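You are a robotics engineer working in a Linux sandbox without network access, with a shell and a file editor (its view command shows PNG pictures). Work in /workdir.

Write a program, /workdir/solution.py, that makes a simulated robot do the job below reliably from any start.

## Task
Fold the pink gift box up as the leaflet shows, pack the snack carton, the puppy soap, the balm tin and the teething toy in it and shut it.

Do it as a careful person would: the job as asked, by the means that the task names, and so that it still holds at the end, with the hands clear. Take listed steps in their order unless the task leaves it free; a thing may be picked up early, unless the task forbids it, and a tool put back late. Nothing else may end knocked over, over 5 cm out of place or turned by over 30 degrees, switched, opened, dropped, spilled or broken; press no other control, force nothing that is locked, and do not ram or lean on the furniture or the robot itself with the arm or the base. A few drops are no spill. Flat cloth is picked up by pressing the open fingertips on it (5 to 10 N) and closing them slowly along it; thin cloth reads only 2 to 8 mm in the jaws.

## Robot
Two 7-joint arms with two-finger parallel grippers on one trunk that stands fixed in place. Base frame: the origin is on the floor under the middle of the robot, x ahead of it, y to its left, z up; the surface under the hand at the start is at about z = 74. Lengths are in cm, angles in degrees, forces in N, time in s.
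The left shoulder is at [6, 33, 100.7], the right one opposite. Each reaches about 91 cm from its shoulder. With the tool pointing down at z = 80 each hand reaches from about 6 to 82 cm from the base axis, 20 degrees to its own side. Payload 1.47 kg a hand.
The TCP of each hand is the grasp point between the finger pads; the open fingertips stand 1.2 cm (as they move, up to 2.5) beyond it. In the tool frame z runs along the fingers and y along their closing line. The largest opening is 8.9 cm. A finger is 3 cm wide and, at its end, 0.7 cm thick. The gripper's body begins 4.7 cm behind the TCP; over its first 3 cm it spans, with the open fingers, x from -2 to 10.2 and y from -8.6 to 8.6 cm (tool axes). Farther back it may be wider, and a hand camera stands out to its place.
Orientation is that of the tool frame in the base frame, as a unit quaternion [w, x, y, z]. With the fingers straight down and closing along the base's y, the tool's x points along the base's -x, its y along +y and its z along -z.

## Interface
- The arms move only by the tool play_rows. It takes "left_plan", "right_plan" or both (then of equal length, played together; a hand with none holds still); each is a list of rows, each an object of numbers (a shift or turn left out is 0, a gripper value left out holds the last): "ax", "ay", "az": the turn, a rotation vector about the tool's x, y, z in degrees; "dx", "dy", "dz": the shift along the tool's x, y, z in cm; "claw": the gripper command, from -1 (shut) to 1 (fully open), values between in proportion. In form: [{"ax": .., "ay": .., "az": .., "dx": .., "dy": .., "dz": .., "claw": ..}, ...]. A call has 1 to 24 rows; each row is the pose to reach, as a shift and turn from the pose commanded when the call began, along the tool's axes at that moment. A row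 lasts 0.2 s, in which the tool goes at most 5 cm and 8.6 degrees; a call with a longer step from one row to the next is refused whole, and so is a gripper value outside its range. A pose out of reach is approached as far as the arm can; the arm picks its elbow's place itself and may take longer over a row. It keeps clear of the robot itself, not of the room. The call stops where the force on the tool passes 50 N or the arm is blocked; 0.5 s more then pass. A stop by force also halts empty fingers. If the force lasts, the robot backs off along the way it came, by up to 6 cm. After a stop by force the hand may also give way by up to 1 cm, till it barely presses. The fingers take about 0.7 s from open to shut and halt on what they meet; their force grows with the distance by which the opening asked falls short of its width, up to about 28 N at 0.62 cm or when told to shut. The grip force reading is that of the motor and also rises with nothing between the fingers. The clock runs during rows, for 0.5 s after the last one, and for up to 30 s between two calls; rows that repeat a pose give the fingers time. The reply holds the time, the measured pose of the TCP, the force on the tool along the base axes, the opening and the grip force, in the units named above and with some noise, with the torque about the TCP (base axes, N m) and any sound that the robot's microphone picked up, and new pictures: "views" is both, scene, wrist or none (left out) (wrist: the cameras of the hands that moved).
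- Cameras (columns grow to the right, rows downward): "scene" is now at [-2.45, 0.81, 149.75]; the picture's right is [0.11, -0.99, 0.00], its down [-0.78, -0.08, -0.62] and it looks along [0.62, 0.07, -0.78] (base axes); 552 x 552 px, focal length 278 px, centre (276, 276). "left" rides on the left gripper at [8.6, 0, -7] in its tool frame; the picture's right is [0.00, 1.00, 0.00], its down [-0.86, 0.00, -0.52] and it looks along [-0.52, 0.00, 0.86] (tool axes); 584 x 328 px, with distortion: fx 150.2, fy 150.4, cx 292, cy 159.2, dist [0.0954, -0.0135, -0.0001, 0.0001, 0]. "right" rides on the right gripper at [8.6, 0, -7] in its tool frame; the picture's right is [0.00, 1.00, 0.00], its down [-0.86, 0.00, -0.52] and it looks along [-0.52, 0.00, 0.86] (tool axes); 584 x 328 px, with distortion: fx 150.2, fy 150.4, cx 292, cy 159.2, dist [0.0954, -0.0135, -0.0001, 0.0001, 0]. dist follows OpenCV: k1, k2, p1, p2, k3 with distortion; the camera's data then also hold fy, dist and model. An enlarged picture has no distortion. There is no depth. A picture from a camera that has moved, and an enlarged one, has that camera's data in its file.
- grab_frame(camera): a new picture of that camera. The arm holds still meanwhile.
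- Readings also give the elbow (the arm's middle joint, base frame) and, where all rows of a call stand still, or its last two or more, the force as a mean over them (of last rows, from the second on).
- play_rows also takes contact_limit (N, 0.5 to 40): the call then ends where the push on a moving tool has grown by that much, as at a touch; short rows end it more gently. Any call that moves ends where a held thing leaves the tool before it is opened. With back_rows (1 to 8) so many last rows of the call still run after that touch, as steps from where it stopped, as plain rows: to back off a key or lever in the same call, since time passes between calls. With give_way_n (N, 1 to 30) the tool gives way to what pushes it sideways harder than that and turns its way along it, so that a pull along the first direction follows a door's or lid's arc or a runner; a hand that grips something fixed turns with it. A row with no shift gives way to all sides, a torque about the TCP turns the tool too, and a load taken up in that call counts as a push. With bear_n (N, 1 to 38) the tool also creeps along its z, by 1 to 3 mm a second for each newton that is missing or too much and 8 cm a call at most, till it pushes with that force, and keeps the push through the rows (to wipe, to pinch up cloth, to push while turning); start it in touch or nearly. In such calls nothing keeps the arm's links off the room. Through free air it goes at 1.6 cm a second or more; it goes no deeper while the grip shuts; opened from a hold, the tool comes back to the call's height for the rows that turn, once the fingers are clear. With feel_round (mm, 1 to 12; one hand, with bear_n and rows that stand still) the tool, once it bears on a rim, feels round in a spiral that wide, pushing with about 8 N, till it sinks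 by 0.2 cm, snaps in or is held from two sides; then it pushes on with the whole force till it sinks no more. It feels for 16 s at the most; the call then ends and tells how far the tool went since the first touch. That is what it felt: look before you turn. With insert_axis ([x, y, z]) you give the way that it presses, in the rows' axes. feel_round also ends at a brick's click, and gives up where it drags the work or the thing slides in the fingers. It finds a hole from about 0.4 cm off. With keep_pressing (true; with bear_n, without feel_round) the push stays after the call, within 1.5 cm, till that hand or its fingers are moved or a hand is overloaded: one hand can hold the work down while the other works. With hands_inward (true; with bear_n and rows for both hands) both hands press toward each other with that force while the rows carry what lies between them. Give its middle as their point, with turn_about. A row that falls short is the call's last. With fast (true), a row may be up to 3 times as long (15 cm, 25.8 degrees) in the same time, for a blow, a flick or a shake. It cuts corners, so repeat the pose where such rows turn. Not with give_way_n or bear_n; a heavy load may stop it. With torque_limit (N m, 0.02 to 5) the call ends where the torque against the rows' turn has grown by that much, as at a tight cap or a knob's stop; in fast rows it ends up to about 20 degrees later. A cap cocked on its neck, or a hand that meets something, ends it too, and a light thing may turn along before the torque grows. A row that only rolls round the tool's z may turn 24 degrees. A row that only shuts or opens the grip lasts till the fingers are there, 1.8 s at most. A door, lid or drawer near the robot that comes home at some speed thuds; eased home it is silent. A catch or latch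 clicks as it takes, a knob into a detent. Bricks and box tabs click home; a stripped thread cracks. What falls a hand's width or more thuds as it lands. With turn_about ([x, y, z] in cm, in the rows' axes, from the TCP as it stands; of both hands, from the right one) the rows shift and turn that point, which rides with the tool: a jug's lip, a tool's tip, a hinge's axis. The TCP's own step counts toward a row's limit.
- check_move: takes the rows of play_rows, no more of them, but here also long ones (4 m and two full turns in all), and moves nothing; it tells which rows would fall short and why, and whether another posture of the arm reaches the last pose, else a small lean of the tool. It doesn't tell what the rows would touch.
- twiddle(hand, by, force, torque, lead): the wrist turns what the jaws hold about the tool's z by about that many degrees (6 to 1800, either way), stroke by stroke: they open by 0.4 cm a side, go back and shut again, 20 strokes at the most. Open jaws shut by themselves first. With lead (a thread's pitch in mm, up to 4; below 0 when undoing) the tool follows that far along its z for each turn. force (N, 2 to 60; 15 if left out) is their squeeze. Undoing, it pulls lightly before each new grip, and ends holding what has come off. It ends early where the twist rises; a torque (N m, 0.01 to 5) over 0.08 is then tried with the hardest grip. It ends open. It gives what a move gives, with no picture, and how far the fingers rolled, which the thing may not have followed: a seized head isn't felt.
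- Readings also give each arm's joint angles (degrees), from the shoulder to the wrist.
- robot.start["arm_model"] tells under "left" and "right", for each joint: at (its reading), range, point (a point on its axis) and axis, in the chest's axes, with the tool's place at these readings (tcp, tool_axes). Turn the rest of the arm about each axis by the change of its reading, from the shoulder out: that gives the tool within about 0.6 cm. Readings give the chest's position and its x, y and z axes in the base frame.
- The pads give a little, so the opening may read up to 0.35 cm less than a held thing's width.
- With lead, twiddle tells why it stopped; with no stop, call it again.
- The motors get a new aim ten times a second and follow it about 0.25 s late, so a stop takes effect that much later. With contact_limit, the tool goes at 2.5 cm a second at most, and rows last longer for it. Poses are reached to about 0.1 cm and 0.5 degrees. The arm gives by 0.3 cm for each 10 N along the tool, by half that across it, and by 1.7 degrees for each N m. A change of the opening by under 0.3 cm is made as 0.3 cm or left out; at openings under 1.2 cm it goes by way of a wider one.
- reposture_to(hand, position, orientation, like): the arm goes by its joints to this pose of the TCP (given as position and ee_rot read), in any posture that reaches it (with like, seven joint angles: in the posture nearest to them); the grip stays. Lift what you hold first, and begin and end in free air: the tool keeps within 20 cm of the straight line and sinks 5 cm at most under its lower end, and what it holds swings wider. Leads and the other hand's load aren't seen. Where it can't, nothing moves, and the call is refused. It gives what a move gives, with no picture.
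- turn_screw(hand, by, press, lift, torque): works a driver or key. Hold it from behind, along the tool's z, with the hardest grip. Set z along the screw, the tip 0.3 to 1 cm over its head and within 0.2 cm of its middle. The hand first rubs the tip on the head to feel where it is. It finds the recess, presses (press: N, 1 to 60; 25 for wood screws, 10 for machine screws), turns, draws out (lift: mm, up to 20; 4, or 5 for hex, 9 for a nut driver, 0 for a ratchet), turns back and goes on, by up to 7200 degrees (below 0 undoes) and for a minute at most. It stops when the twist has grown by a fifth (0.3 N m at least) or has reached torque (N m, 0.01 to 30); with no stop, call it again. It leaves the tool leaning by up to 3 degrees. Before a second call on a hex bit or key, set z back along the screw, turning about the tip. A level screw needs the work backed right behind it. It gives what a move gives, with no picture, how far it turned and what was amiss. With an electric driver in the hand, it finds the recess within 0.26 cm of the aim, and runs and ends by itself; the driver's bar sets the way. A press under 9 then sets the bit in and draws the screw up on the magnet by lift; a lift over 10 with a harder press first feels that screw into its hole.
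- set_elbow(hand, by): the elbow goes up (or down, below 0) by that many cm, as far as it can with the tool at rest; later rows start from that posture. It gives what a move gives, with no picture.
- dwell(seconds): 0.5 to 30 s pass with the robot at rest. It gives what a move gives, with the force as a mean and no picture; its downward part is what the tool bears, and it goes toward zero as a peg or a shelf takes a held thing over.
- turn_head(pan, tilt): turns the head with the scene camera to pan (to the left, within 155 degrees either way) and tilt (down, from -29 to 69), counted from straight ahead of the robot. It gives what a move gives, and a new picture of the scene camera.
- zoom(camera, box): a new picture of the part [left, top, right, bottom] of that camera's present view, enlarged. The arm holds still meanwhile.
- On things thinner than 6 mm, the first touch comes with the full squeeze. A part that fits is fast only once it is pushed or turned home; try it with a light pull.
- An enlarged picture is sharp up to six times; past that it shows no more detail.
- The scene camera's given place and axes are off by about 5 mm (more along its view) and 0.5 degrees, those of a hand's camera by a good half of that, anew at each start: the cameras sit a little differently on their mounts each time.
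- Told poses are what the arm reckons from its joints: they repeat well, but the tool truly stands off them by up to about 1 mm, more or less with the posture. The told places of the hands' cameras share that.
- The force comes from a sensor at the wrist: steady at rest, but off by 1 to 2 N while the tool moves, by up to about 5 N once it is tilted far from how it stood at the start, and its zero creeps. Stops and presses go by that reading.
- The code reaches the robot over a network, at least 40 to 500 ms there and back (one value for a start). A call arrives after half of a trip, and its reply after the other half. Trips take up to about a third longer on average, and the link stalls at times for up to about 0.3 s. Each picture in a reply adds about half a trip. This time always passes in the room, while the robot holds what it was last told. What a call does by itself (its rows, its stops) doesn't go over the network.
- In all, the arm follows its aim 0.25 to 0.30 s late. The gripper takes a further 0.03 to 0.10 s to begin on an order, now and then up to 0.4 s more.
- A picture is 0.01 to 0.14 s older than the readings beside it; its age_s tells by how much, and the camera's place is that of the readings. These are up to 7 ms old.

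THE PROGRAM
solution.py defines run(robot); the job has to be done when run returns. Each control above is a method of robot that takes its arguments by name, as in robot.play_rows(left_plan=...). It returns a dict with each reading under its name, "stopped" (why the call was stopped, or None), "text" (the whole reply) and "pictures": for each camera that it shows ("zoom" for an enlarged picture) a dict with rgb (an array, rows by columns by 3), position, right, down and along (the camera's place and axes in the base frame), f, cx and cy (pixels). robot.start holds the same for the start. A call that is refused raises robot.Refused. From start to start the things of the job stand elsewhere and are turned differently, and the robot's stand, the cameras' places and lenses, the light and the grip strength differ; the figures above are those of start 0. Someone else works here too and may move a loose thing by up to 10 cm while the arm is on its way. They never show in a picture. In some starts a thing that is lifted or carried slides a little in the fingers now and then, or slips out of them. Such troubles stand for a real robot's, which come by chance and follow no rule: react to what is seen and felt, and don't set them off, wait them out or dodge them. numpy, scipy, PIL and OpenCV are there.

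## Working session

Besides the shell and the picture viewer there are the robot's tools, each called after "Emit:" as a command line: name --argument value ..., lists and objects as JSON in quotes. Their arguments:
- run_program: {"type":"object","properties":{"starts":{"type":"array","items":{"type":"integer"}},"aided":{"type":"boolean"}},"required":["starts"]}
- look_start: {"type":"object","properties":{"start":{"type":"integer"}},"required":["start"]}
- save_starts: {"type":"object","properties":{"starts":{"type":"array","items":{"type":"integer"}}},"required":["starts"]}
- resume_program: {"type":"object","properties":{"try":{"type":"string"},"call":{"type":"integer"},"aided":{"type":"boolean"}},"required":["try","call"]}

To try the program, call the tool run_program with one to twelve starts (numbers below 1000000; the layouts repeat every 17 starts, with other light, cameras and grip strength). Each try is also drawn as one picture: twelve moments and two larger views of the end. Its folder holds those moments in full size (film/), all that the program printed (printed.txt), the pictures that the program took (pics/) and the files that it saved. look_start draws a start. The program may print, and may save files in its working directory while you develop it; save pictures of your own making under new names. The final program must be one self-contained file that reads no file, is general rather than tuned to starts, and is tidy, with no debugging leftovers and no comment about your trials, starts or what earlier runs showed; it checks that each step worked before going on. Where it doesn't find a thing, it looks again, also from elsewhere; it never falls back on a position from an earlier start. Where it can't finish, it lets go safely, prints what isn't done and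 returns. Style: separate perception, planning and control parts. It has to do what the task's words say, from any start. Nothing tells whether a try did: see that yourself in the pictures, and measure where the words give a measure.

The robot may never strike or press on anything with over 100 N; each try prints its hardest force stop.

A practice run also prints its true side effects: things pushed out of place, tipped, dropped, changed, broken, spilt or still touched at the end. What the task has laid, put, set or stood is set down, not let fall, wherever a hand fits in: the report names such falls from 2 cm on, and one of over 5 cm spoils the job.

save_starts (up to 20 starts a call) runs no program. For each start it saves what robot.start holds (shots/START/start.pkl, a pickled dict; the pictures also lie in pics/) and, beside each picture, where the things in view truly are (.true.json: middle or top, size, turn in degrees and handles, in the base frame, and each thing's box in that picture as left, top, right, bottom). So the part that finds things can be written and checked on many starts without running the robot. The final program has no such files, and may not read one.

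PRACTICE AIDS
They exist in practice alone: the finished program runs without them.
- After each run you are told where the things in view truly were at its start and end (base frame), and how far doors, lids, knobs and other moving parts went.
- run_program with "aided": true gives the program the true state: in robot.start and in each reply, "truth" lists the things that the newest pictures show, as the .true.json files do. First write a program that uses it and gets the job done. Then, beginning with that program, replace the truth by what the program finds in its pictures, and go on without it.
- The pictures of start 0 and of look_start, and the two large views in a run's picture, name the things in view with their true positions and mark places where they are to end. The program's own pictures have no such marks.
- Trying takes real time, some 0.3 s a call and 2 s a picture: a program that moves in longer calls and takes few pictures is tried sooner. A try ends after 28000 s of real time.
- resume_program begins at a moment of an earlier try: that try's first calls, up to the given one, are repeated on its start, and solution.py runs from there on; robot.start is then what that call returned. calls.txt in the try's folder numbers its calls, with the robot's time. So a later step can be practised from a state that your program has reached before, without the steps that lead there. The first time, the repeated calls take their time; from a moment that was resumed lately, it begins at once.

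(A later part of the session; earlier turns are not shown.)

Emit:
run_program --starts '[5,1]' --aided true

```text
start 5: the program ran to its end; ended at 610 s after 247 calls; force stops 0; side effects: gift snacks is still touched; picture: runs/039_start5/film.png
truly, at the start (base frame, cm): pink gift box middle [55.5, 22.3, 74.1], turned -88.0 degrees; snack carton middle [59.9, -24.0, 75.8], turned -159.0 degrees; pink gift box inside top [55.9, 22.3, 74.3], turned -88.0 degrees; puppy soap middle [65.9, -29.1, 75.7], turned -152.0 degrees; balm tin middle [60.9, -16.2, 75.7], turned -156.0 degrees; teething toy middle [54.9, -11.8, 75.7], turned -151.0 degrees; pink gift box right front ear middle [47.3, 10.8, 74.1], turned to -0.0 degrees (shut 90.0, open 0.0); pink gift box front wall middle [46.7, 21.9, 74.1], turned to 0.0 degrees (shut 90.0, open 0.0); pink gift box right outer wall middle [56.0, 10.6, 74.1], turned to -0.0 degrees (shut 90.0, open 0.0); pink gift box right wall top middle [56.1, 7.3, 74.1], turned to 0.0 degrees (shut 90.0, open 0.0); pink gift box right inner wall middle [56.3, 4.2, 74.1], turned to 0.0 degrees (shut 90.0, open 0.0); gift goods board middle [60.1, -20.7, 74.6], turned -156.0 degrees; pink gift box left front ear middle [46.4, 33.0, 74.1], turned to -0.0 degrees (shut 90.0, open 0.0); pink gift box right back ear middle [64.6, 11.6, 74.1], turned to 0.0 degrees (shut 90.0, open 0.0); pink gift box back wall middle [64.3, 22.7, 74.1], turned to -0.0 degrees (shut 90.0, open 0.0); pink gift box left outer wall middle [55.0, 34.0, 74.1], turned to -0.0 degrees (shut 90.0, open 0.0)
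truly, at the end (base frame, cm): pink gift box middle [49.2, 16.4, 74.1], turned -90.0 degrees; snack carton middle [49.9, 9.1, 82.3], turned 0.0 degrees; pink gift box inside top [49.6, 16.4, 74.3], turned -90.0 degrees; puppy soap middle [65.9, -29.1, 75.7], turned -152.0 degrees; balm tin middle [60.9, -16.2, 75.7], turned -156.0 degrees; teething toy middle [54.9, -11.8, 75.7], turned -151.0 degrees; pink gift box right wall top middle [49.3, 7.9, 79.9], turned to 93.9 degrees (shut 90.0, open 0.0); pink gift box right lid wing middle [55.3, 6.6, 85.8], turned to -1.1 degrees (shut 90.0, open 0.0); pink gift box right inner wall middle [49.3, 8.2, 77.1], turned to 86.4 degrees (shut 90.0, open 0.0); pink gift box right outer wall middle [49.3, 7.5, 77.1], turned to 89.6 degrees (shut 90.0, open 0.0); pink gift box right front ear middle [46.0, 7.9, 76.9], turned to 89.5 degrees (shut 90.0, open 0.0); pink gift box right back ear middle [52.6, 7.9, 77.0], turned to 89.5 degrees (shut 90.0, open 0.0); pink gift box lid middle [55.2, 16.4, 85.7], turned to 0.7 degrees (shut 90.0, open 0.0); pink gift box front wall middle [43.3, 16.4, 77.0], turned to 89.6 degrees (shut 90.0, open 0.0); pink gift box back wall middle [55.2, 16.4, 77.1], turned to 89.3 degrees (shut 90.0, open 0.0); pink gift box tuck flap middle [55.2, 16.4, 94.0], turned to 1.2 degrees (shut 90.0, open 0.0)
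truly, parts that move: pink gift box right front ear turns from 90 (shut) to 0 (open) degrees: -0 at the start, -53.7 to 154.4 on the way, 89.5 at the end; pink gift box front wall turns from 90 (shut) to 0 (open) degrees: 0 at the start, -0.1 to 153.3 on the way, 89.6 at the end; pink gift box right outer wall turns from 90 (shut) to 0 (open) degrees: -0 at the start, -0 to 90.5 on the way, 89.6 at the end; pink gift box right wall top turns from 90 (shut) to 0 (open) degrees: 0 at the start, -0.4 to 126.5 on the way, 93.9 at the end; pink gift box right inner wall turns from 90 (shut) to 0 (open) degrees: 0 at the start, 0 to 109.1 on the way, 86.4 at the end; pink gift box left front ear turns from 90 (shut) to 0 (open) degrees: -0 at the start, -53.7 to 153.1 on the way, 89.5 at the end; pink gift box right back ear turns from 90 (shut) to 0 (open) degrees: 0 at the start, -31.1 to 149.9 on the way, 89.5 at the end; pink gift box back wall turns from 90 (shut) to 0 (open) degrees: -0 at the start, -0.9 to 148.9 on the way, 89.3 at the end

start 1: the program ran to its end; ended at 374 s after 145 calls; force stops 0; side effects: gift box is still touched; gift box front is still touched; picture: runs/039_start1/film.png
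truly, at the start (base frame, cm): pink gift box middle [65.4, 27.5, 74.1], turned 42.0 degrees; snack carton middle [74.3, -18.3, 75.8], turned -79.0 degrees; pink gift box inside top [65.1, 27.8, 74.3], turned 42.0 degrees; puppy soap middle [80.2, -13.2, 75.7], turned -72.0 degrees; balm tin middle [66.7, -16.2, 75.7], turned -76.0 degrees; teething toy middle [61.5, -21.3, 75.7], turned -71.0 degrees; pink gift box left inner wall middle [51.8, 15.4, 74.1], turned to 0.0 degrees (shut 90.0, open 0.0); pink gift box left wall top middle [54.2, 17.6, 74.1], turned to 0.0 degrees (shut 90.0, open 0.0); pink gift box left back ear middle [51.3, 26.6, 74.1], turned to 0.0 degrees (shut 90.0, open 0.0); pink gift box left outer wall middle [56.6, 19.7, 74.1], turned to -0.0 degrees (shut 90.0, open 0.0); pink gift box left lid wing middle [46.4, 34.1, 74.1], turned to 0.0 degrees (shut 90.0, open 0.0); pink gift box left front ear middle [62.8, 13.7, 74.1], turned to -0.0 degrees (shut 90.0, open 0.0); pink gift box back wall middle [59.5, 34.1, 74.1], turned to -0.0 degrees (shut 90.0, open 0.0); pink gift box lid middle [53.8, 40.6, 74.1], turned to -0.0 degrees (shut 90.0, open 0.0); pink gift box front wall middle [71.2, 21.0, 74.1], turned to 0.0 degrees (shut 90.0, open 0.0); pink gift box tuck flap middle [48.3, 46.7, 74.1], turned to 0.0 degrees (shut 90.0, open 0.0)
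truly, at the end (base frame, cm): pink gift box middle [54.0, 17.7, 74.1], turned -85.0 degrees; snack carton middle [74.3, -18.3, 75.8], turned -79.0 degrees; pink gift box inside top [54.3, 17.8, 74.3], turned -85.0 degrees; puppy soap middle [80.2, -13.2, 75.7], turned -72.0 degrees; balm tin middle [66.7, -16.2, 75.7], turned -76.0 degrees; teething toy middle [61.5, -21.3, 75.7], turned -71.0 degrees; pink gift box back wall middle [60.3, 18.3, 77.0], turned to 81.3 degrees (shut 90.0, open 0.0); pink gift box front wall middle [49.3, 17.3, 76.8], turned to 114.9 degrees (shut 90.0, open 0.0); pink gift box left outer wall middle [53.0, 29.4, 74.2], turned to 0.2 degrees (shut 90.0, open 0.0); pink gift box left back ear middle [60.1, 29.3, 76.8], turned to -17.7 degrees (shut 90.0, open 0.0); pink gift box left front ear middle [47.4, 28.1, 77.1], turned to -23.8 degrees (shut 90.0, open 0.0); pink gift box lid middle [61.5, 18.4, 85.6], turned to 0.9 degrees (shut 90.0, open 0.0); pink gift box left wall top middle [52.7, 32.7, 74.2], turned to -0.0 degrees (shut 90.0, open 0.0); pink gift box left lid wing middle [60.7, 28.2, 85.7], turned to 0.1 degrees (shut 90.0, open 0.0); pink gift box right back ear middle [58.4, 9.5, 77.3], turned to 89.1 degrees (shut 90.0, open 0.0); pink gift box right front ear middle [49.9, 6.3, 76.8], turned to -5.6 degrees (shut 90.0, open 0.0)
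truly, parts that move: pink gift box left inner wall turns from 90 (shut) to 0 (open) degrees: 0 at the start, 0 to 0 on the way, -0 at the end; pink gift box left wall top turns from 90 (shut) to 0 (open) degrees: 0 at the start, 0 to 0 on the way, -0 at the end; pink gift box left back ear turns from 90 (shut) to 0 (open) degrees: 0 at the start, -34.7 to 0.1 on the way, -17.7 at the end; pink gift box left outer wall turns from 90 (shut) to 0 (open) degrees: -0 at the start, -0 to 0.2 on the way, 0.2 at the end; pink gift box left lid wing turns from 90 (shut) to 0 (open) degrees: 0 at the start, -0.2 to 0.1 on the way, 0.1 at the end; pink gift box left front ear turns from 90 (shut) to 0 (open) degrees: -0 at the start, -44.8 to -0 on the way, -23.8 at the end; pink gift box back wall turns from 90 (shut) to 0 (open) degrees: -0 at the start, -1.1 to 149.8 on the way, 81.3 at the end; pink gift box lid turns from 90 (shut) to 0 (open) degrees: -0 at the start, -0.3 to 7.8 on the way, 0.9 at the end
```

```bash
cd /workdir; for s in 5 1; do echo == $s; tmp/lg 039_start$s; done
```

```text
== 5
edge 39.6 -90.0 work [41.6 18. ] e(-0.45 -0.37 0.3)
9 sb.hover -4.1 13.5 2.3 e(-0.44 -0.24 0.3) 291/333
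13 sb -0.5 3.6 0.4 e(-0.33 -0.16 -0.6) 230/287
15 sb 0.1 0.0 -0.1 e(-0.26 -0.19 -0.1) 246/288
17 sb 0.1 -0.2 -0.2 e(-0.29 -0.15 -0.2) 251/288
18 calibrate 0.1 -0.2 -0.2 e(-0.29 -0.15 -0.2) 253/288
33 start_back_wall.hover -0.2 -0.3 -0.0 e(0.01 0.06 0.2) 375/386
35 start_back_wall.hover -0.2 -0.3 -0.0 e(0.01 0.09 0.2) 250/279
45 start_back_wall -0.1 -0.4 -2.3 e(-0.03 0.02 -0.1) 250/279 back=9/7
47 start_back_wall right SHORT 2.1 cm 1 deg [ 38.  33.  15. 113.  26.  17. 115.]
48 start_back_wall 0.1 -0.4 -4.0 e(0.00 0.01 0.2) 269/298 back=33/32
50 set_back_wall.hold.hover 0.1 -0.4 -4.3 e(0.08 0.06 -0.1) 342/350 flap=-4/1
53 set_back_wall.hold 0.1 -0.4 -4.6 e(0.01 -0.01 0.6) 338/342 flap=-4/1
56 set_back_wall left SHORT 1.3 cm 1 deg [  8.   8.   0. 141.  37.  35. -27.]
59 set_back_wall left SHORT 1.3 cm 1 deg [  3.  18. -14. 111.  54.  79. -40.]
62 set_back_wall 0.2 -0.5 -4.5 e(-0.02 0.03 -0.3) 370/378 back=88/129
68 hold.hover 0.2 -0.5 -4.5 e(-0.01 -0.01 -0.3) 309/324
71 hold 0.2 -0.4 -4.5 e(0.06 0.00 0.7) 301/313
82 set_front_wall 0.2 -0.1 -3.4 e(0.10 0.00 -0.2) 288/383 front=79/113 Lfe=-15/-28 Rfe=-17/-28
93 set_front_wall 0.2 -0.0 -3.4 e(0.07 0.04 -0.2) 286/383 front=79/114 Lfe=-15/-29 Rfe=-18/-29
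104 set_front_wall 0.1 0.0 -3.3 e(0.01 0.08 -0.1) 390/401 front=115/114
113 fold_ear 0.0 -0.1 -3.9 e(0.05 0.07 0.3) 398/413 Rbe=89/90
122 fold_ear 0.1 0.6 -0.0 e(0.06 -0.00 0.2) 379/389 Rfe=-7/-8
131 fold_ear 0.1 0.5 0.2 e(0.05 -0.04 0.4) 381/390 Rfe=83/84
134  left SHORT 1.5 cm 1 deg [ 10.  -6.  -8. 150.  40.  40.  55.]
138 hold.hover -0.1 -0.1 0.6 e(0.10 0.02 -0.2) 443/454
141 hold -0.3 0.1 0.4 e(0.08 -0.04 0.6) 388/404
150 fold_ear -0.3 0.1 0.5 e(0.03 0.02 0.7) 379/397 Lbe=90/90
159 fold_ear -0.4 0.2 0.4 e(0.07 0.08 0.6) 365/382 Lfe=93/92
164 straighten_back_wall -0.4 0.2 0.3 e(-0.01 -0.02 0.5) 356/372 back=89/90
168 roll_side.touch_side_edge row 14 (left hand): TOUCH
184 lock_side heard: click, click
186 lock_side -0.5 0.2 0.3 e(0.05 0.03 0.5) 255/265 Rw=4/-1
193  -0.4 0.2 -0.0 e(0.05 -0.04 0.2) 357/371
196  -0.3 0.3 0.1 e(0.07 0.02 0.3) 357/366
200 roll_side.touch_side_edge row 14 (right hand): TOUCH
215 lock_side heard: click, click
217 lock_side -0.3 0.3 0.1 e(-0.03 0.05 0.3) 180/191 Rfe=83/90
220 lock_side right SHORT 1.5 cm 1 deg [ 93.  25. -39. 119.   5.  33.  53.]
230  1.5 7.2 -0.1 e(0.05 0.11 0.1) 340/364
234 pack.search carton board [40.45 11.02] e [0.45 0.08] 0
237 pack.approach carton board [40.43 10.47] e [-0.1  0.1] -1
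244 pack.lay 1.5 7.2 -0.1 e(0.05 0.09 0.1) 344/363
245 pack.lay right hand out of reach, approached as far as the arm can: row 13 (row 13: joint 1 at its end (1 is at the shoulder); short by 
245 pack.lay right SHORT 4.1 cm 1 deg [175. -77. -90.  98. -98.  96. -89.]
246 pack.lay right hand out of reach, approached as far as the arm can: row 2 (row 2: joint 1 at its end (1 is at the shoulder); short by 0.
247 pack.lay REFUSED row 1 steps farther than a row can; nothing moved
~~~~~~~~~~~^^^^^^^^^^^^^^^^^^^^^^^^^^^^^^^^^^^^^^^^^^^^^^^^^^^^^^^^^^
Refused: row 1 steps farther than a row can; nothing moved
END calls 247 t 610.3
== 1
edge 50.4 -90.0 work [52.4 18. ] e(0.40 0.16 -0.6)
9 sb.hover -9.3 13.6 131.3 e(0.60 -0.17 -0.7) 168/285
13 sb 1.5 18.1 113.4 e(0.55 -0.27 -0.6) 174/265
15 sb -7.2 18.9 101.3 e(0.50 -0.13 0.3) 200/273
17 sb 3.4 18.1 83.5 e(0.45 -0.22 -0.5) 174/245
20 sb -5.4 6.8 66.5 e(0.31 0.08 -0.5) 192/267
22 sb -8.9 13.5 54.9 e(0.31 0.13 -0.1) 211/263
24 sb 1.8 13.7 37.7 e(0.36 0.01 -0.3) 187/242
26 sb -5.2 4.1 23.3 e(0.49 -0.15 0.3) 215/310
29 sb -5.5 3.8 23.2 e(0.50 -0.05 0.2) 233/311
31 sb.hover -5.7 3.7 23.1 e(0.40 0.18 0.1) 228/305
35 sb -4.3 8.4 17.6 e(0.47 0.13 -0.4) 210/282
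37 sb -4.5 5.0 12.0 e(0.48 -0.23 -0.0) 201/305
39 sb 0.2 0.2 0.6 e(0.37 -0.25 0.6) 189/304
42 sb 0.2 0.1 0.4 e(0.36 -0.18 0.4) 202/330
43 calibrate 0.2 0.1 0.4 e(0.36 -0.18 0.4) 204/330
53 calibrate.travel right hand out of reach, approached as far as the arm can: row 16 (row 16: the arm is stretched; short by 1.1 cm and 0.0
60 start_back_wall.hover -0.0 0.2 0.3 e(-0.00 0.03 0.1) 372/385
62 start_back_wall.hover -0.0 0.2 0.3 e(0.01 0.04 0.1) 261/284
72 start_back_wall 0.0 0.3 -2.0 e(-0.02 -0.04 -0.2) 252/270 back=9/7
74 start_back_wall right SHORT 2.3 cm 1 deg [ 28.  45.  18.  94.  14.  27. 118.]
75 start_back_wall 0.2 0.3 -4.2 e(-0.06 0.01 -0.4) 269/293 back=34/32
77 set_back_wall.hold.hover 0.3 0.3 -4.6 e(-0.02 -0.06 0.2) 346/353
80 set_back_wall.hold 0.2 0.4 -4.8 e(-0.02 -0.01 0.0) 341/343
83 set_back_wall left SHORT 1.3 cm 1 deg [-10.  24.  17. 119.  21.  39. -17.]
85 set_back_wall left SHORT 1.2 cm 1 deg [-11.   6.  16. 124.  22.  59. -12.]
89 set_back_wall 0.2 0.2 -4.4 e(0.00 0.06 -0.6) 390/394 back=89/130
95 hold.hover 0.2 0.2 -4.4 e(0.01 0.05 -0.6) 331/345
98 hold 0.3 0.4 -4.5 e(-0.01 0.04 0.3) 312/325
103 set_front_wall right SHORT 1.4 cm 1 deg [ 36.  39.  20. 101. -62.  42. 103.]
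109 set_front_wall 0.3 0.8 -3.1 e(-0.03 -0.02 -0.3) 354/366 front=113/113
118 fold_ear 0.3 0.8 -3.5 e(-0.02 0.04 0.3) 364/377 Lfe=-18/-24 Rbe=89/89
127 fold_ear 0.2 1.3 -0.4 e(-0.01 0.05 0.4) 310/316 Rfe=-3/-6
136 fold_ear 0.2 1.7 2.3 e(-0.02 0.05 0.1) 315/327 Rfe=-3/-6
145 fold_ear 0.3 2.0 4.9 e(-0.08 0.03 -0.3) 321/343 front=120/115 Rfe=-3/-6
Traceback (most recent call last):
<run_path>.Unfinished: could not fold the right front ear
END calls 145 t 373.4
```

```bash
cd /workdir; ls; ls src dev tmp; wc -l src/*.py; cat mk
```

```text
__pycache__
dev
m
mk
pics
runs
shots
solution.py
src
start0
tmp
dev:
addon.py
e01.py
e02.py
e03.py
e04.py
e05.py
e06.py
e07.py
e08.py
e09.py
e10.py
e11.py
e12.py
lib0.py
mk.sh
model.py
plan.py
st.py
x1.py

src:
a_geometry.py
b_models.py
c_perception.py
e_planning.py
g_control.py

tmp:
a.png
b.png
c.py
c1.py
g.py
k.py
lg
log.txt
m0.png
m1.png
m2.png
mont.py
off.py
r.py
r2.py
show.sh
t1.py
t2.py
t3.py
  108 src/a_geometry.py
  236 src/b_models.py
  335 src/c_perception.py
  266 src/e_planning.py
  665 src/g_control.py
 1610 total
#!/bin/bash
# mk            -> clean final solution;  mk x1 [x2..] -> with dev add-on and dev/x1.py
cd /workdir; cat src/*.py > solution.py
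if [ -n "$1" ]; then cat dev/addon.py >> solution.py; for f in "$@"; do cat dev/$f.py >> solution.py; done; fi
python3 -m py_compile solution.py && wc -l solution.py
```

```bash
cd /workdir; cat src/a_geometry.py src/b_models.py
```

```text
"""Fold the pink gift box, pack the four goods into it and shut it.

The flat blank is slid to the table's edge, so that a finger gets under its panels. One hand then holds
it down while the other folds a crease well past its final angle, since card springs back. After each
step a jointed model of the box is fitted to a picture, which gives its place and checks the fold.

Parts: geometry, models, perception, planning, control. Lengths are in cm and angles in degrees.
The box frame (u, v, z) stands on the table under the middle of the box's floor; v points to the lid.
"""
import itertools
import re
from collections import namedtuple

import cv2
import numpy as np
from scipy.ndimage import map_coordinates
from scipy.spatial.transform import Rotation

# ======================================================================================================
# Geometry
# ======================================================================================================

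X, Y, Z = np.eye(3)
LEFT, RIGHT = -1, 1
HAND = {LEFT: 'left', RIGHT: 'right'}
TABLE = 74.0

# Place, rotation and opening of a hand; None keeps what there is.
Pose = namedtuple('Pose', 'p R w', defaults=(None, None, None))


class Unfinished(Exception):
    """A step can't be completed."""


def vec(*values):
    return np.array(values, float)


def norm(v):
    return np.linalg.norm(v, axis=-1)


def unit(v):
    return v / (norm(v)[..., None] + 1e-12)


def sin(angle):
    return np.sin(np.radians(angle))


def cos(angle):
    return np.cos(np.radians(angle))


def bearing(v):
    return np.degrees(np.arctan2(v[1], v[0]))


def wrap(angle, period=360):
    return (angle + period / 2) % period - period / 2


def sweep(first, last, step):
    """Values from first to last, both included, at most a step apart."""
    return np.linspace(first, last, int(np.ceil(abs(last - first) / step)) + 1)


def rot(axis, angle):
    x, y, z = axis
    cross = np.array([[0, -z, y], [z, 0, -x], [-y, x, 0]])
    return np.eye(3) + sin(angle) * cross + (1 - cos(angle)) * cross @ cross


def to_turn(R):
    return np.degrees(Rotation.from_matrix(R).as_rotvec())


def from_turn(turn):
    return rot(unit(turn), norm(turn))


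def shifted(pose, *by):
    return pose._replace(p=pose.p + vec(*by))


class Frame:
    """A place and heading on the table."""

    def __init__(self, x, y, yaw, z=TABLE):
        self.origin, self.yaw, self.R = vec(x, y, z), yaw, rot(Z, yaw)

    def place(self):
        return {'x': self.origin[0], 'y': self.origin[1], 'yaw': self.yaw}

    def to_base(self, points):
        return self.origin + np.asarray(points, float) @ self.R.T

    def to_local(self, points):
        return (points - self.origin) @ self.R

    def pose_to_base(self, pose):
        return Pose(self.to_base(pose.p), self.R @ pose.R, pose.w)

    def pose_to_local(self, pose):
        return Pose(self.to_local(pose.p), self.R.T @ pose.R, pose.w)


# ======================================================================================================
# Models: the box, the goods, the hands and the arms
# ======================================================================================================

HALF_CARD = 0.13
HALF_LENGTH, HALF_WIDTH = 8.83, 5.9
WALL, WALL_TOP, LID_LENGTH = 5.82, 0.66, 11.43
EAR_HINGE, WING_HINGE = 8.48, 7.75
SIDE_PARTS = ('outer', 'top', 'inner')

Panel = namedtuple('Panel', 'parent hinge axis outline')


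def cut_blank():
    """The panels of the flat blank, parents first; a positive fold angle lifts a panel."""
    def both_halves(half):
        return half + [(-u, v) for u, v in half[::-1]]

    panels = {
        'floor': Panel(None, None, None, both_halves([(8.83, -5.9), (8.83, 5.9)])),
        'front': Panel('floor', -5.9 * Y, -X, both_halves(
            [(0.4, -10.6), (0.9, -11.0), (1.1, -11.65), (8.48, -11.65), (8.48, -5.9)])),
        'back': Panel('floor', 5.9 * Y, X, both_halves([(8.48, 5.9), (8.48, 11.73)])),
        'lid': Panel('back', 11.73 * Y, X, both_halves([(7.75, 11.73), (7.75, 23.16)])),
        'flap': Panel('lid', 23.16 * Y, X, both_halves(
            [(7.25, 23.16), (7.25, 26.0), (6.95, 27.15), (6.1, 28.0), (4.95, 28.3)])),
    }
    ear = [(8.48, 6.05), (13.7, 6.1), (14, 6.45), (14, 9.85), (11.5, 11.25), (8.48, 11.45)]
    right_half = (
        ('front ear', 'front', [(u, -v) for u, v in ear[::-1]]),
        ('back ear', 'back', ear),
        ('outer', 'floor', [(8.83, -6), (14.65, -6), (14.65, 6), (8.83, 6)]),
        ('top', '{} outer', [(14.65, -5.65), (15.31, -5.62), (15.31, 5.62), (14.65, 5.65)]),
        ('inner', '{} top', [(15.31, -5.62), (20.9, -5.3), (20.9, 5.3), (15.31, 5.62)]),
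        ('wing', 'lid', [(7.75, 12), (8.9, 12.15), (9.9, 12.8), (11.2, 14.4), (12.6, 16.8),
                         (12.6, 20.75), (7.75, 22.35)]),
    )
    for side, (name, parent, outline) in itertools.product(HAND, right_half):
        panels[f'{HAND[side]} {name}'] = Panel(parent.format(HAND[side]), side * outline[0][0] * X,
                                               -side * Y, [(side * u, v) for u, v in outline[::side]])
    return panels


class Blank:
    """The blank's panels, a map of them, and points along their edges."""

    CELL, REACH = 0.04, 30

    def __init__(self):
        self.panels = cut_blank()
        self.names = list(self.panels)
        self.map = np.zeros([round(2 * self.REACH / self.CELL)] * 2, np.uint8)
        edges = []
        for index, panel in enumerate(self.panels.values()):
            corners = np.array(panel.outline, float)
            cv2.fillPoly(self.map, [self._cells(corners)], index + 1)
            for a, b in zip(corners, np.roll(corners, -1, axis=0)):
                count, (du, dv) = int(norm(b - a) / 0.4), unit(b - a)
                edges += [(*(a + (b - a) * (i + 0.5) / count), 0, dv, -du, 0, index) for i in range(count)]
        edges = np.array(edges)
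        self.points, self.normals, self.owners = edges[:, :3], edges[:, 3:6], edges[:, 6].astype(int)
        parents = np.array([self.names.index(p.parent or 'floor') for p in self.panels.values()] + [-1])
        beyond = self.panel_at(self.points + 0.1 * self.normals)
        self.is_cut = (parents[self.owners] != beyond) & (parents[beyond] != self.owners)
        self.rim = self.points[beyond < 0]

    def _cells(self, points):
        cells = np.round((points[:, :2] + self.REACH) / self.CELL)
        return np.clip(cells, 0, len(self.map) - 1).astype(np.int32)

    def panel_at(self, points):
        """Index of the panel at each point of the flat blank, or -1."""
        cells = self._cells(points)
        return self.map[cells[:, 1], cells[:, 0]].astype(int) - 1

    def carried_by(self, name):
        """Indices of a panel and of all that hang on it."""
        children = [child for child, panel in self.panels.items() if panel.parent == name]
        return [self.names.index(name)] + [i for child in children for i in self.carried_by(child)]


BLANK = Blank()


class Box(Frame):
    """The box: its place and the angle of each crease."""

    def __init__(self, state):
        super().__init__(state['x'], state['y'], state['yaw'])
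        self.state = {**dict.fromkeys(BLANK.names[1:], 0.0), **state}
        frames = {'floor': (self.R, self.origin + HALF_CARD * Z)}
        for name in BLANK.names[1:]:
            panel = BLANK.panels[name]
            R, offset = frames[panel.parent]
            folded = R @ rot(panel.axis, self[name])
            frames[name] = (folded, offset + (R - folded) @ panel.hinge)
        self.panel_R, self.panel_offset = map(np.array, zip(*frames.values()))

    def __getitem__(self, name):
        return self.state[name]

    def changed(self, changes):
        return Box({**self.state, **changes})

    def loose_creases(self):
        """The creases that may spring: those of panels off the table, but for the sides."""
        lifted = {i for name in ('front', 'back') if abs(self[name]) > 2 for i in BLANK.carried_by(name)}
        return [BLANK.names[i] for i in sorted(lifted)]

    def turn(self, directions, owners):
        return np.einsum('nij,nj->ni', self.panel_R[owners], directions)

    def carry(self, points, owners):
        """Where points of the flat blank are now."""
        return self.turn(points, owners) + self.panel_offset[owners]

    def outlines(self):
        return [np.array(panel.outline) @ R[:, :2].T + offset
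                for panel, R, offset in zip(BLANK.panels.values(), self.panel_R, self.panel_offset)]

    def depth(self, eye, rays):
        """How far each ray goes till it meets card."""
        nearest = np.full(len(rays), np.inf)
        for index, (R, offset) in enumerate(zip(self.panel_R, self.panel_offset)):
            start, along = (eye - offset) @ R, rays @ R
            length = (np.sign(start[2]) * HALF_CARD - start[2]) / (along[:, 2] + 1e-9)
            hit = (length > 0) & (BLANK.panel_at(start + along * length[:, None]) == index)
            nearest[hit] = np.minimum(nearest, length)[hit]
        return nearest


# Goods are prisms over convex parts. Their colour is a range of red and of blue against green.
Good = namedtuple('Good', 'name parts height red blue labelled')
Sighting = namedtuple('Sighting', 'frame on')
SURFACES = {'table': TABLE, 'board': TABLE + 0.8, 'box': TABLE + 2 * HALF_CARD}


def oblong(length, width):
    return np.array([(1, 1), (-1, 1), (-1, -1), (1, -1)]) * (length / 2, width / 2)


def disc(radius, centre=(0, 0)):
    return np.array([(cos(angle), sin(angle)) for angle in range(0, 360, 15)]) * radius + centre


CARTON = Good('snack carton', [oblong(7, 4.2)], 2.0, (0.17, 1), (-1, -0.24), True)
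SOAP = Good('puppy soap', [oblong(6, 4)], 1.9, (-1, -0.09), (-1, 0), True)
TIN = Good('balm tin', [disc(2.2)], 1.8, (-1, 0), (0.09, 1), True)
TOY = Good('teething toy', [oblong(5.5, 1.5), *(disc(0.75, knob) for knob in oblong(5.5, 1.4))], 1.8,
           (0, 0.17), (-1, -0.47), False)

OPEN = 8.9
HAND_CAMERA = Pose(vec(8.6, 0, -7), np.column_stack([Y, vec(-0.855, 0, -0.519), vec(-0.519, 0, 0.855)]))


def tip_depth(w):
    """How far the fingertips stand beyond the TCP at an opening."""
    return np.sqrt(5.5 ** 2 - (w / 2 - 0.9) ** 2) - 3.0


def tip_corners(w=0, fingers=(1, -1)):
    """Corners of the fingertips and of the plates on their backs, from the point between the tips."""
    corners = ((1.4, 0, 0.12), (1.4, 0.66, 0), (0.75, 1.25, 0.9))
    return np.array([(sx * x, finger * (w / 2 + y), -z)
                     for finger in fingers for sx in (-1, 1) for x, y, z in corners])


class Arm:
    """Kinematics of one arm."""

    def __init__(self, side, model, chest):
        self.side, self.zero, self.limits = side, np.array(model['at']), np.array(model['range'])
        self.points, self.axes = np.array(model['point']) + chest, unit(np.array(model['axis']))
        self.tcp = np.array(model['tcp']) + chest
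        self.tool = Rotation.from_matrix(np.array(model['tool_axes']).T).as_matrix()

    def forward(self, joints):
        """The tool's pose, and a point and the direction of each joint's axis."""
        R, offset, points, axes = np.eye(3), np.zeros(3), [], []
        turns = Rotation.from_rotvec(self.axes * np.radians(joints - self.zero)[:, None]).as_matrix()
        for point, axis, turn in zip(self.points, self.axes, turns):
            points.append(R @ point + offset)
            axes.append(R @ axis)
            R, offset = R @ turn, offset + R @ (point - turn @ point)
        return Pose(R @ self.tcp + offset, R @ self.tool), np.array(points), np.array(axes)

    def solve(self, pose, joints, margin):
        """Joint angles near the given ones that reach a pose, or None."""
        for _ in range(40):
            tool, points, axes = self.forward(joints)
            error = np.r_[pose.p - tool.p, 30 * np.radians(to_turn(pose.R @ tool.R.T))]
            if norm(error) < 0.02:
                return joints
            J = np.vstack([np.cross(axes, tool.p - points).T, 30 * axes.T])
            step = np.degrees(J.T @ np.linalg.solve(J @ J.T + 4 * np.eye(6), error))
            step *= min(1, 20 / np.abs(step).max())
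            joints = np.clip(joints + step, self.limits[:, 0] + margin, self.limits[:, 1] - margin)
        return None

    def _solutions(self, pose, elbows, wrists, margin):
        swing = self.side * bearing(pose.p - self.points[0])
        for q3, q5, q7 in itertools.product(elbows, wrists, (-120, 0, 120)):
            joints = self.solve(pose, vec(swing - 0.7 * q3, 35, q3, 100, q5, 70, q7), margin)
            if joints is not None:
                yield joints

    def reaches(self, pose):
        """Whether the arm gets to a pose with its elbow up and with play left in the wrist."""
        return any(abs(q[2]) < 40 and abs(q[6]) < 170 for q in self._solutions(pose, (-10,), (0,), 0))

    def posture(self, pose):
        """Joint angles for a pose, with the elbow up and slightly out and far from the limits, or None."""
        def strain(q):
            return (0.5 * abs(q[2] + 20) + 0.1 * abs(q[4]) + 3 * max(0, 15 - q[5]) + max(0, -20 - q[1])
                    + max(0, abs(q[6]) - 100) + max(0, abs(q[0]) - 140))

        return min(self._solutions(pose, (0, -40, 40), (0, -70, 70), 4), key=strain, default=None)

    def hull(self, joints, hand):
        """Balls (x, y, z, radius) that together cover the hand and the forearm."""
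        def chain(a, b, radius):
            return [(*(a + (b - a) * t), radius) for t in sweep(0, 1, 0.6 * radius / norm(b - a))]

        def on_hand(*point):
            return hand.p + hand.R @ vec(*point)

        points, half = self.forward(joints)[1], hand.w / 2
        balls = chain(points[3], points[5], 7) + chain(points[5], on_hand(0, 0, -9), 6)
        balls += chain(on_hand(9, 0, -8.3), on_hand(3.5, 0, -12.5), 2.5) + [(*on_hand(-4.4, 0, -10), 3.2)]
        for finger in (1, -1):
            root = on_hand(0, finger * (half + 0.8), -2)
            balls += chain(on_hand(0, finger * (half + 0.3), 1.4), root, 2.1)
            balls += chain(root, on_hand(0, finger * (half + 4), -5.5), 2.1)
        return balls
```

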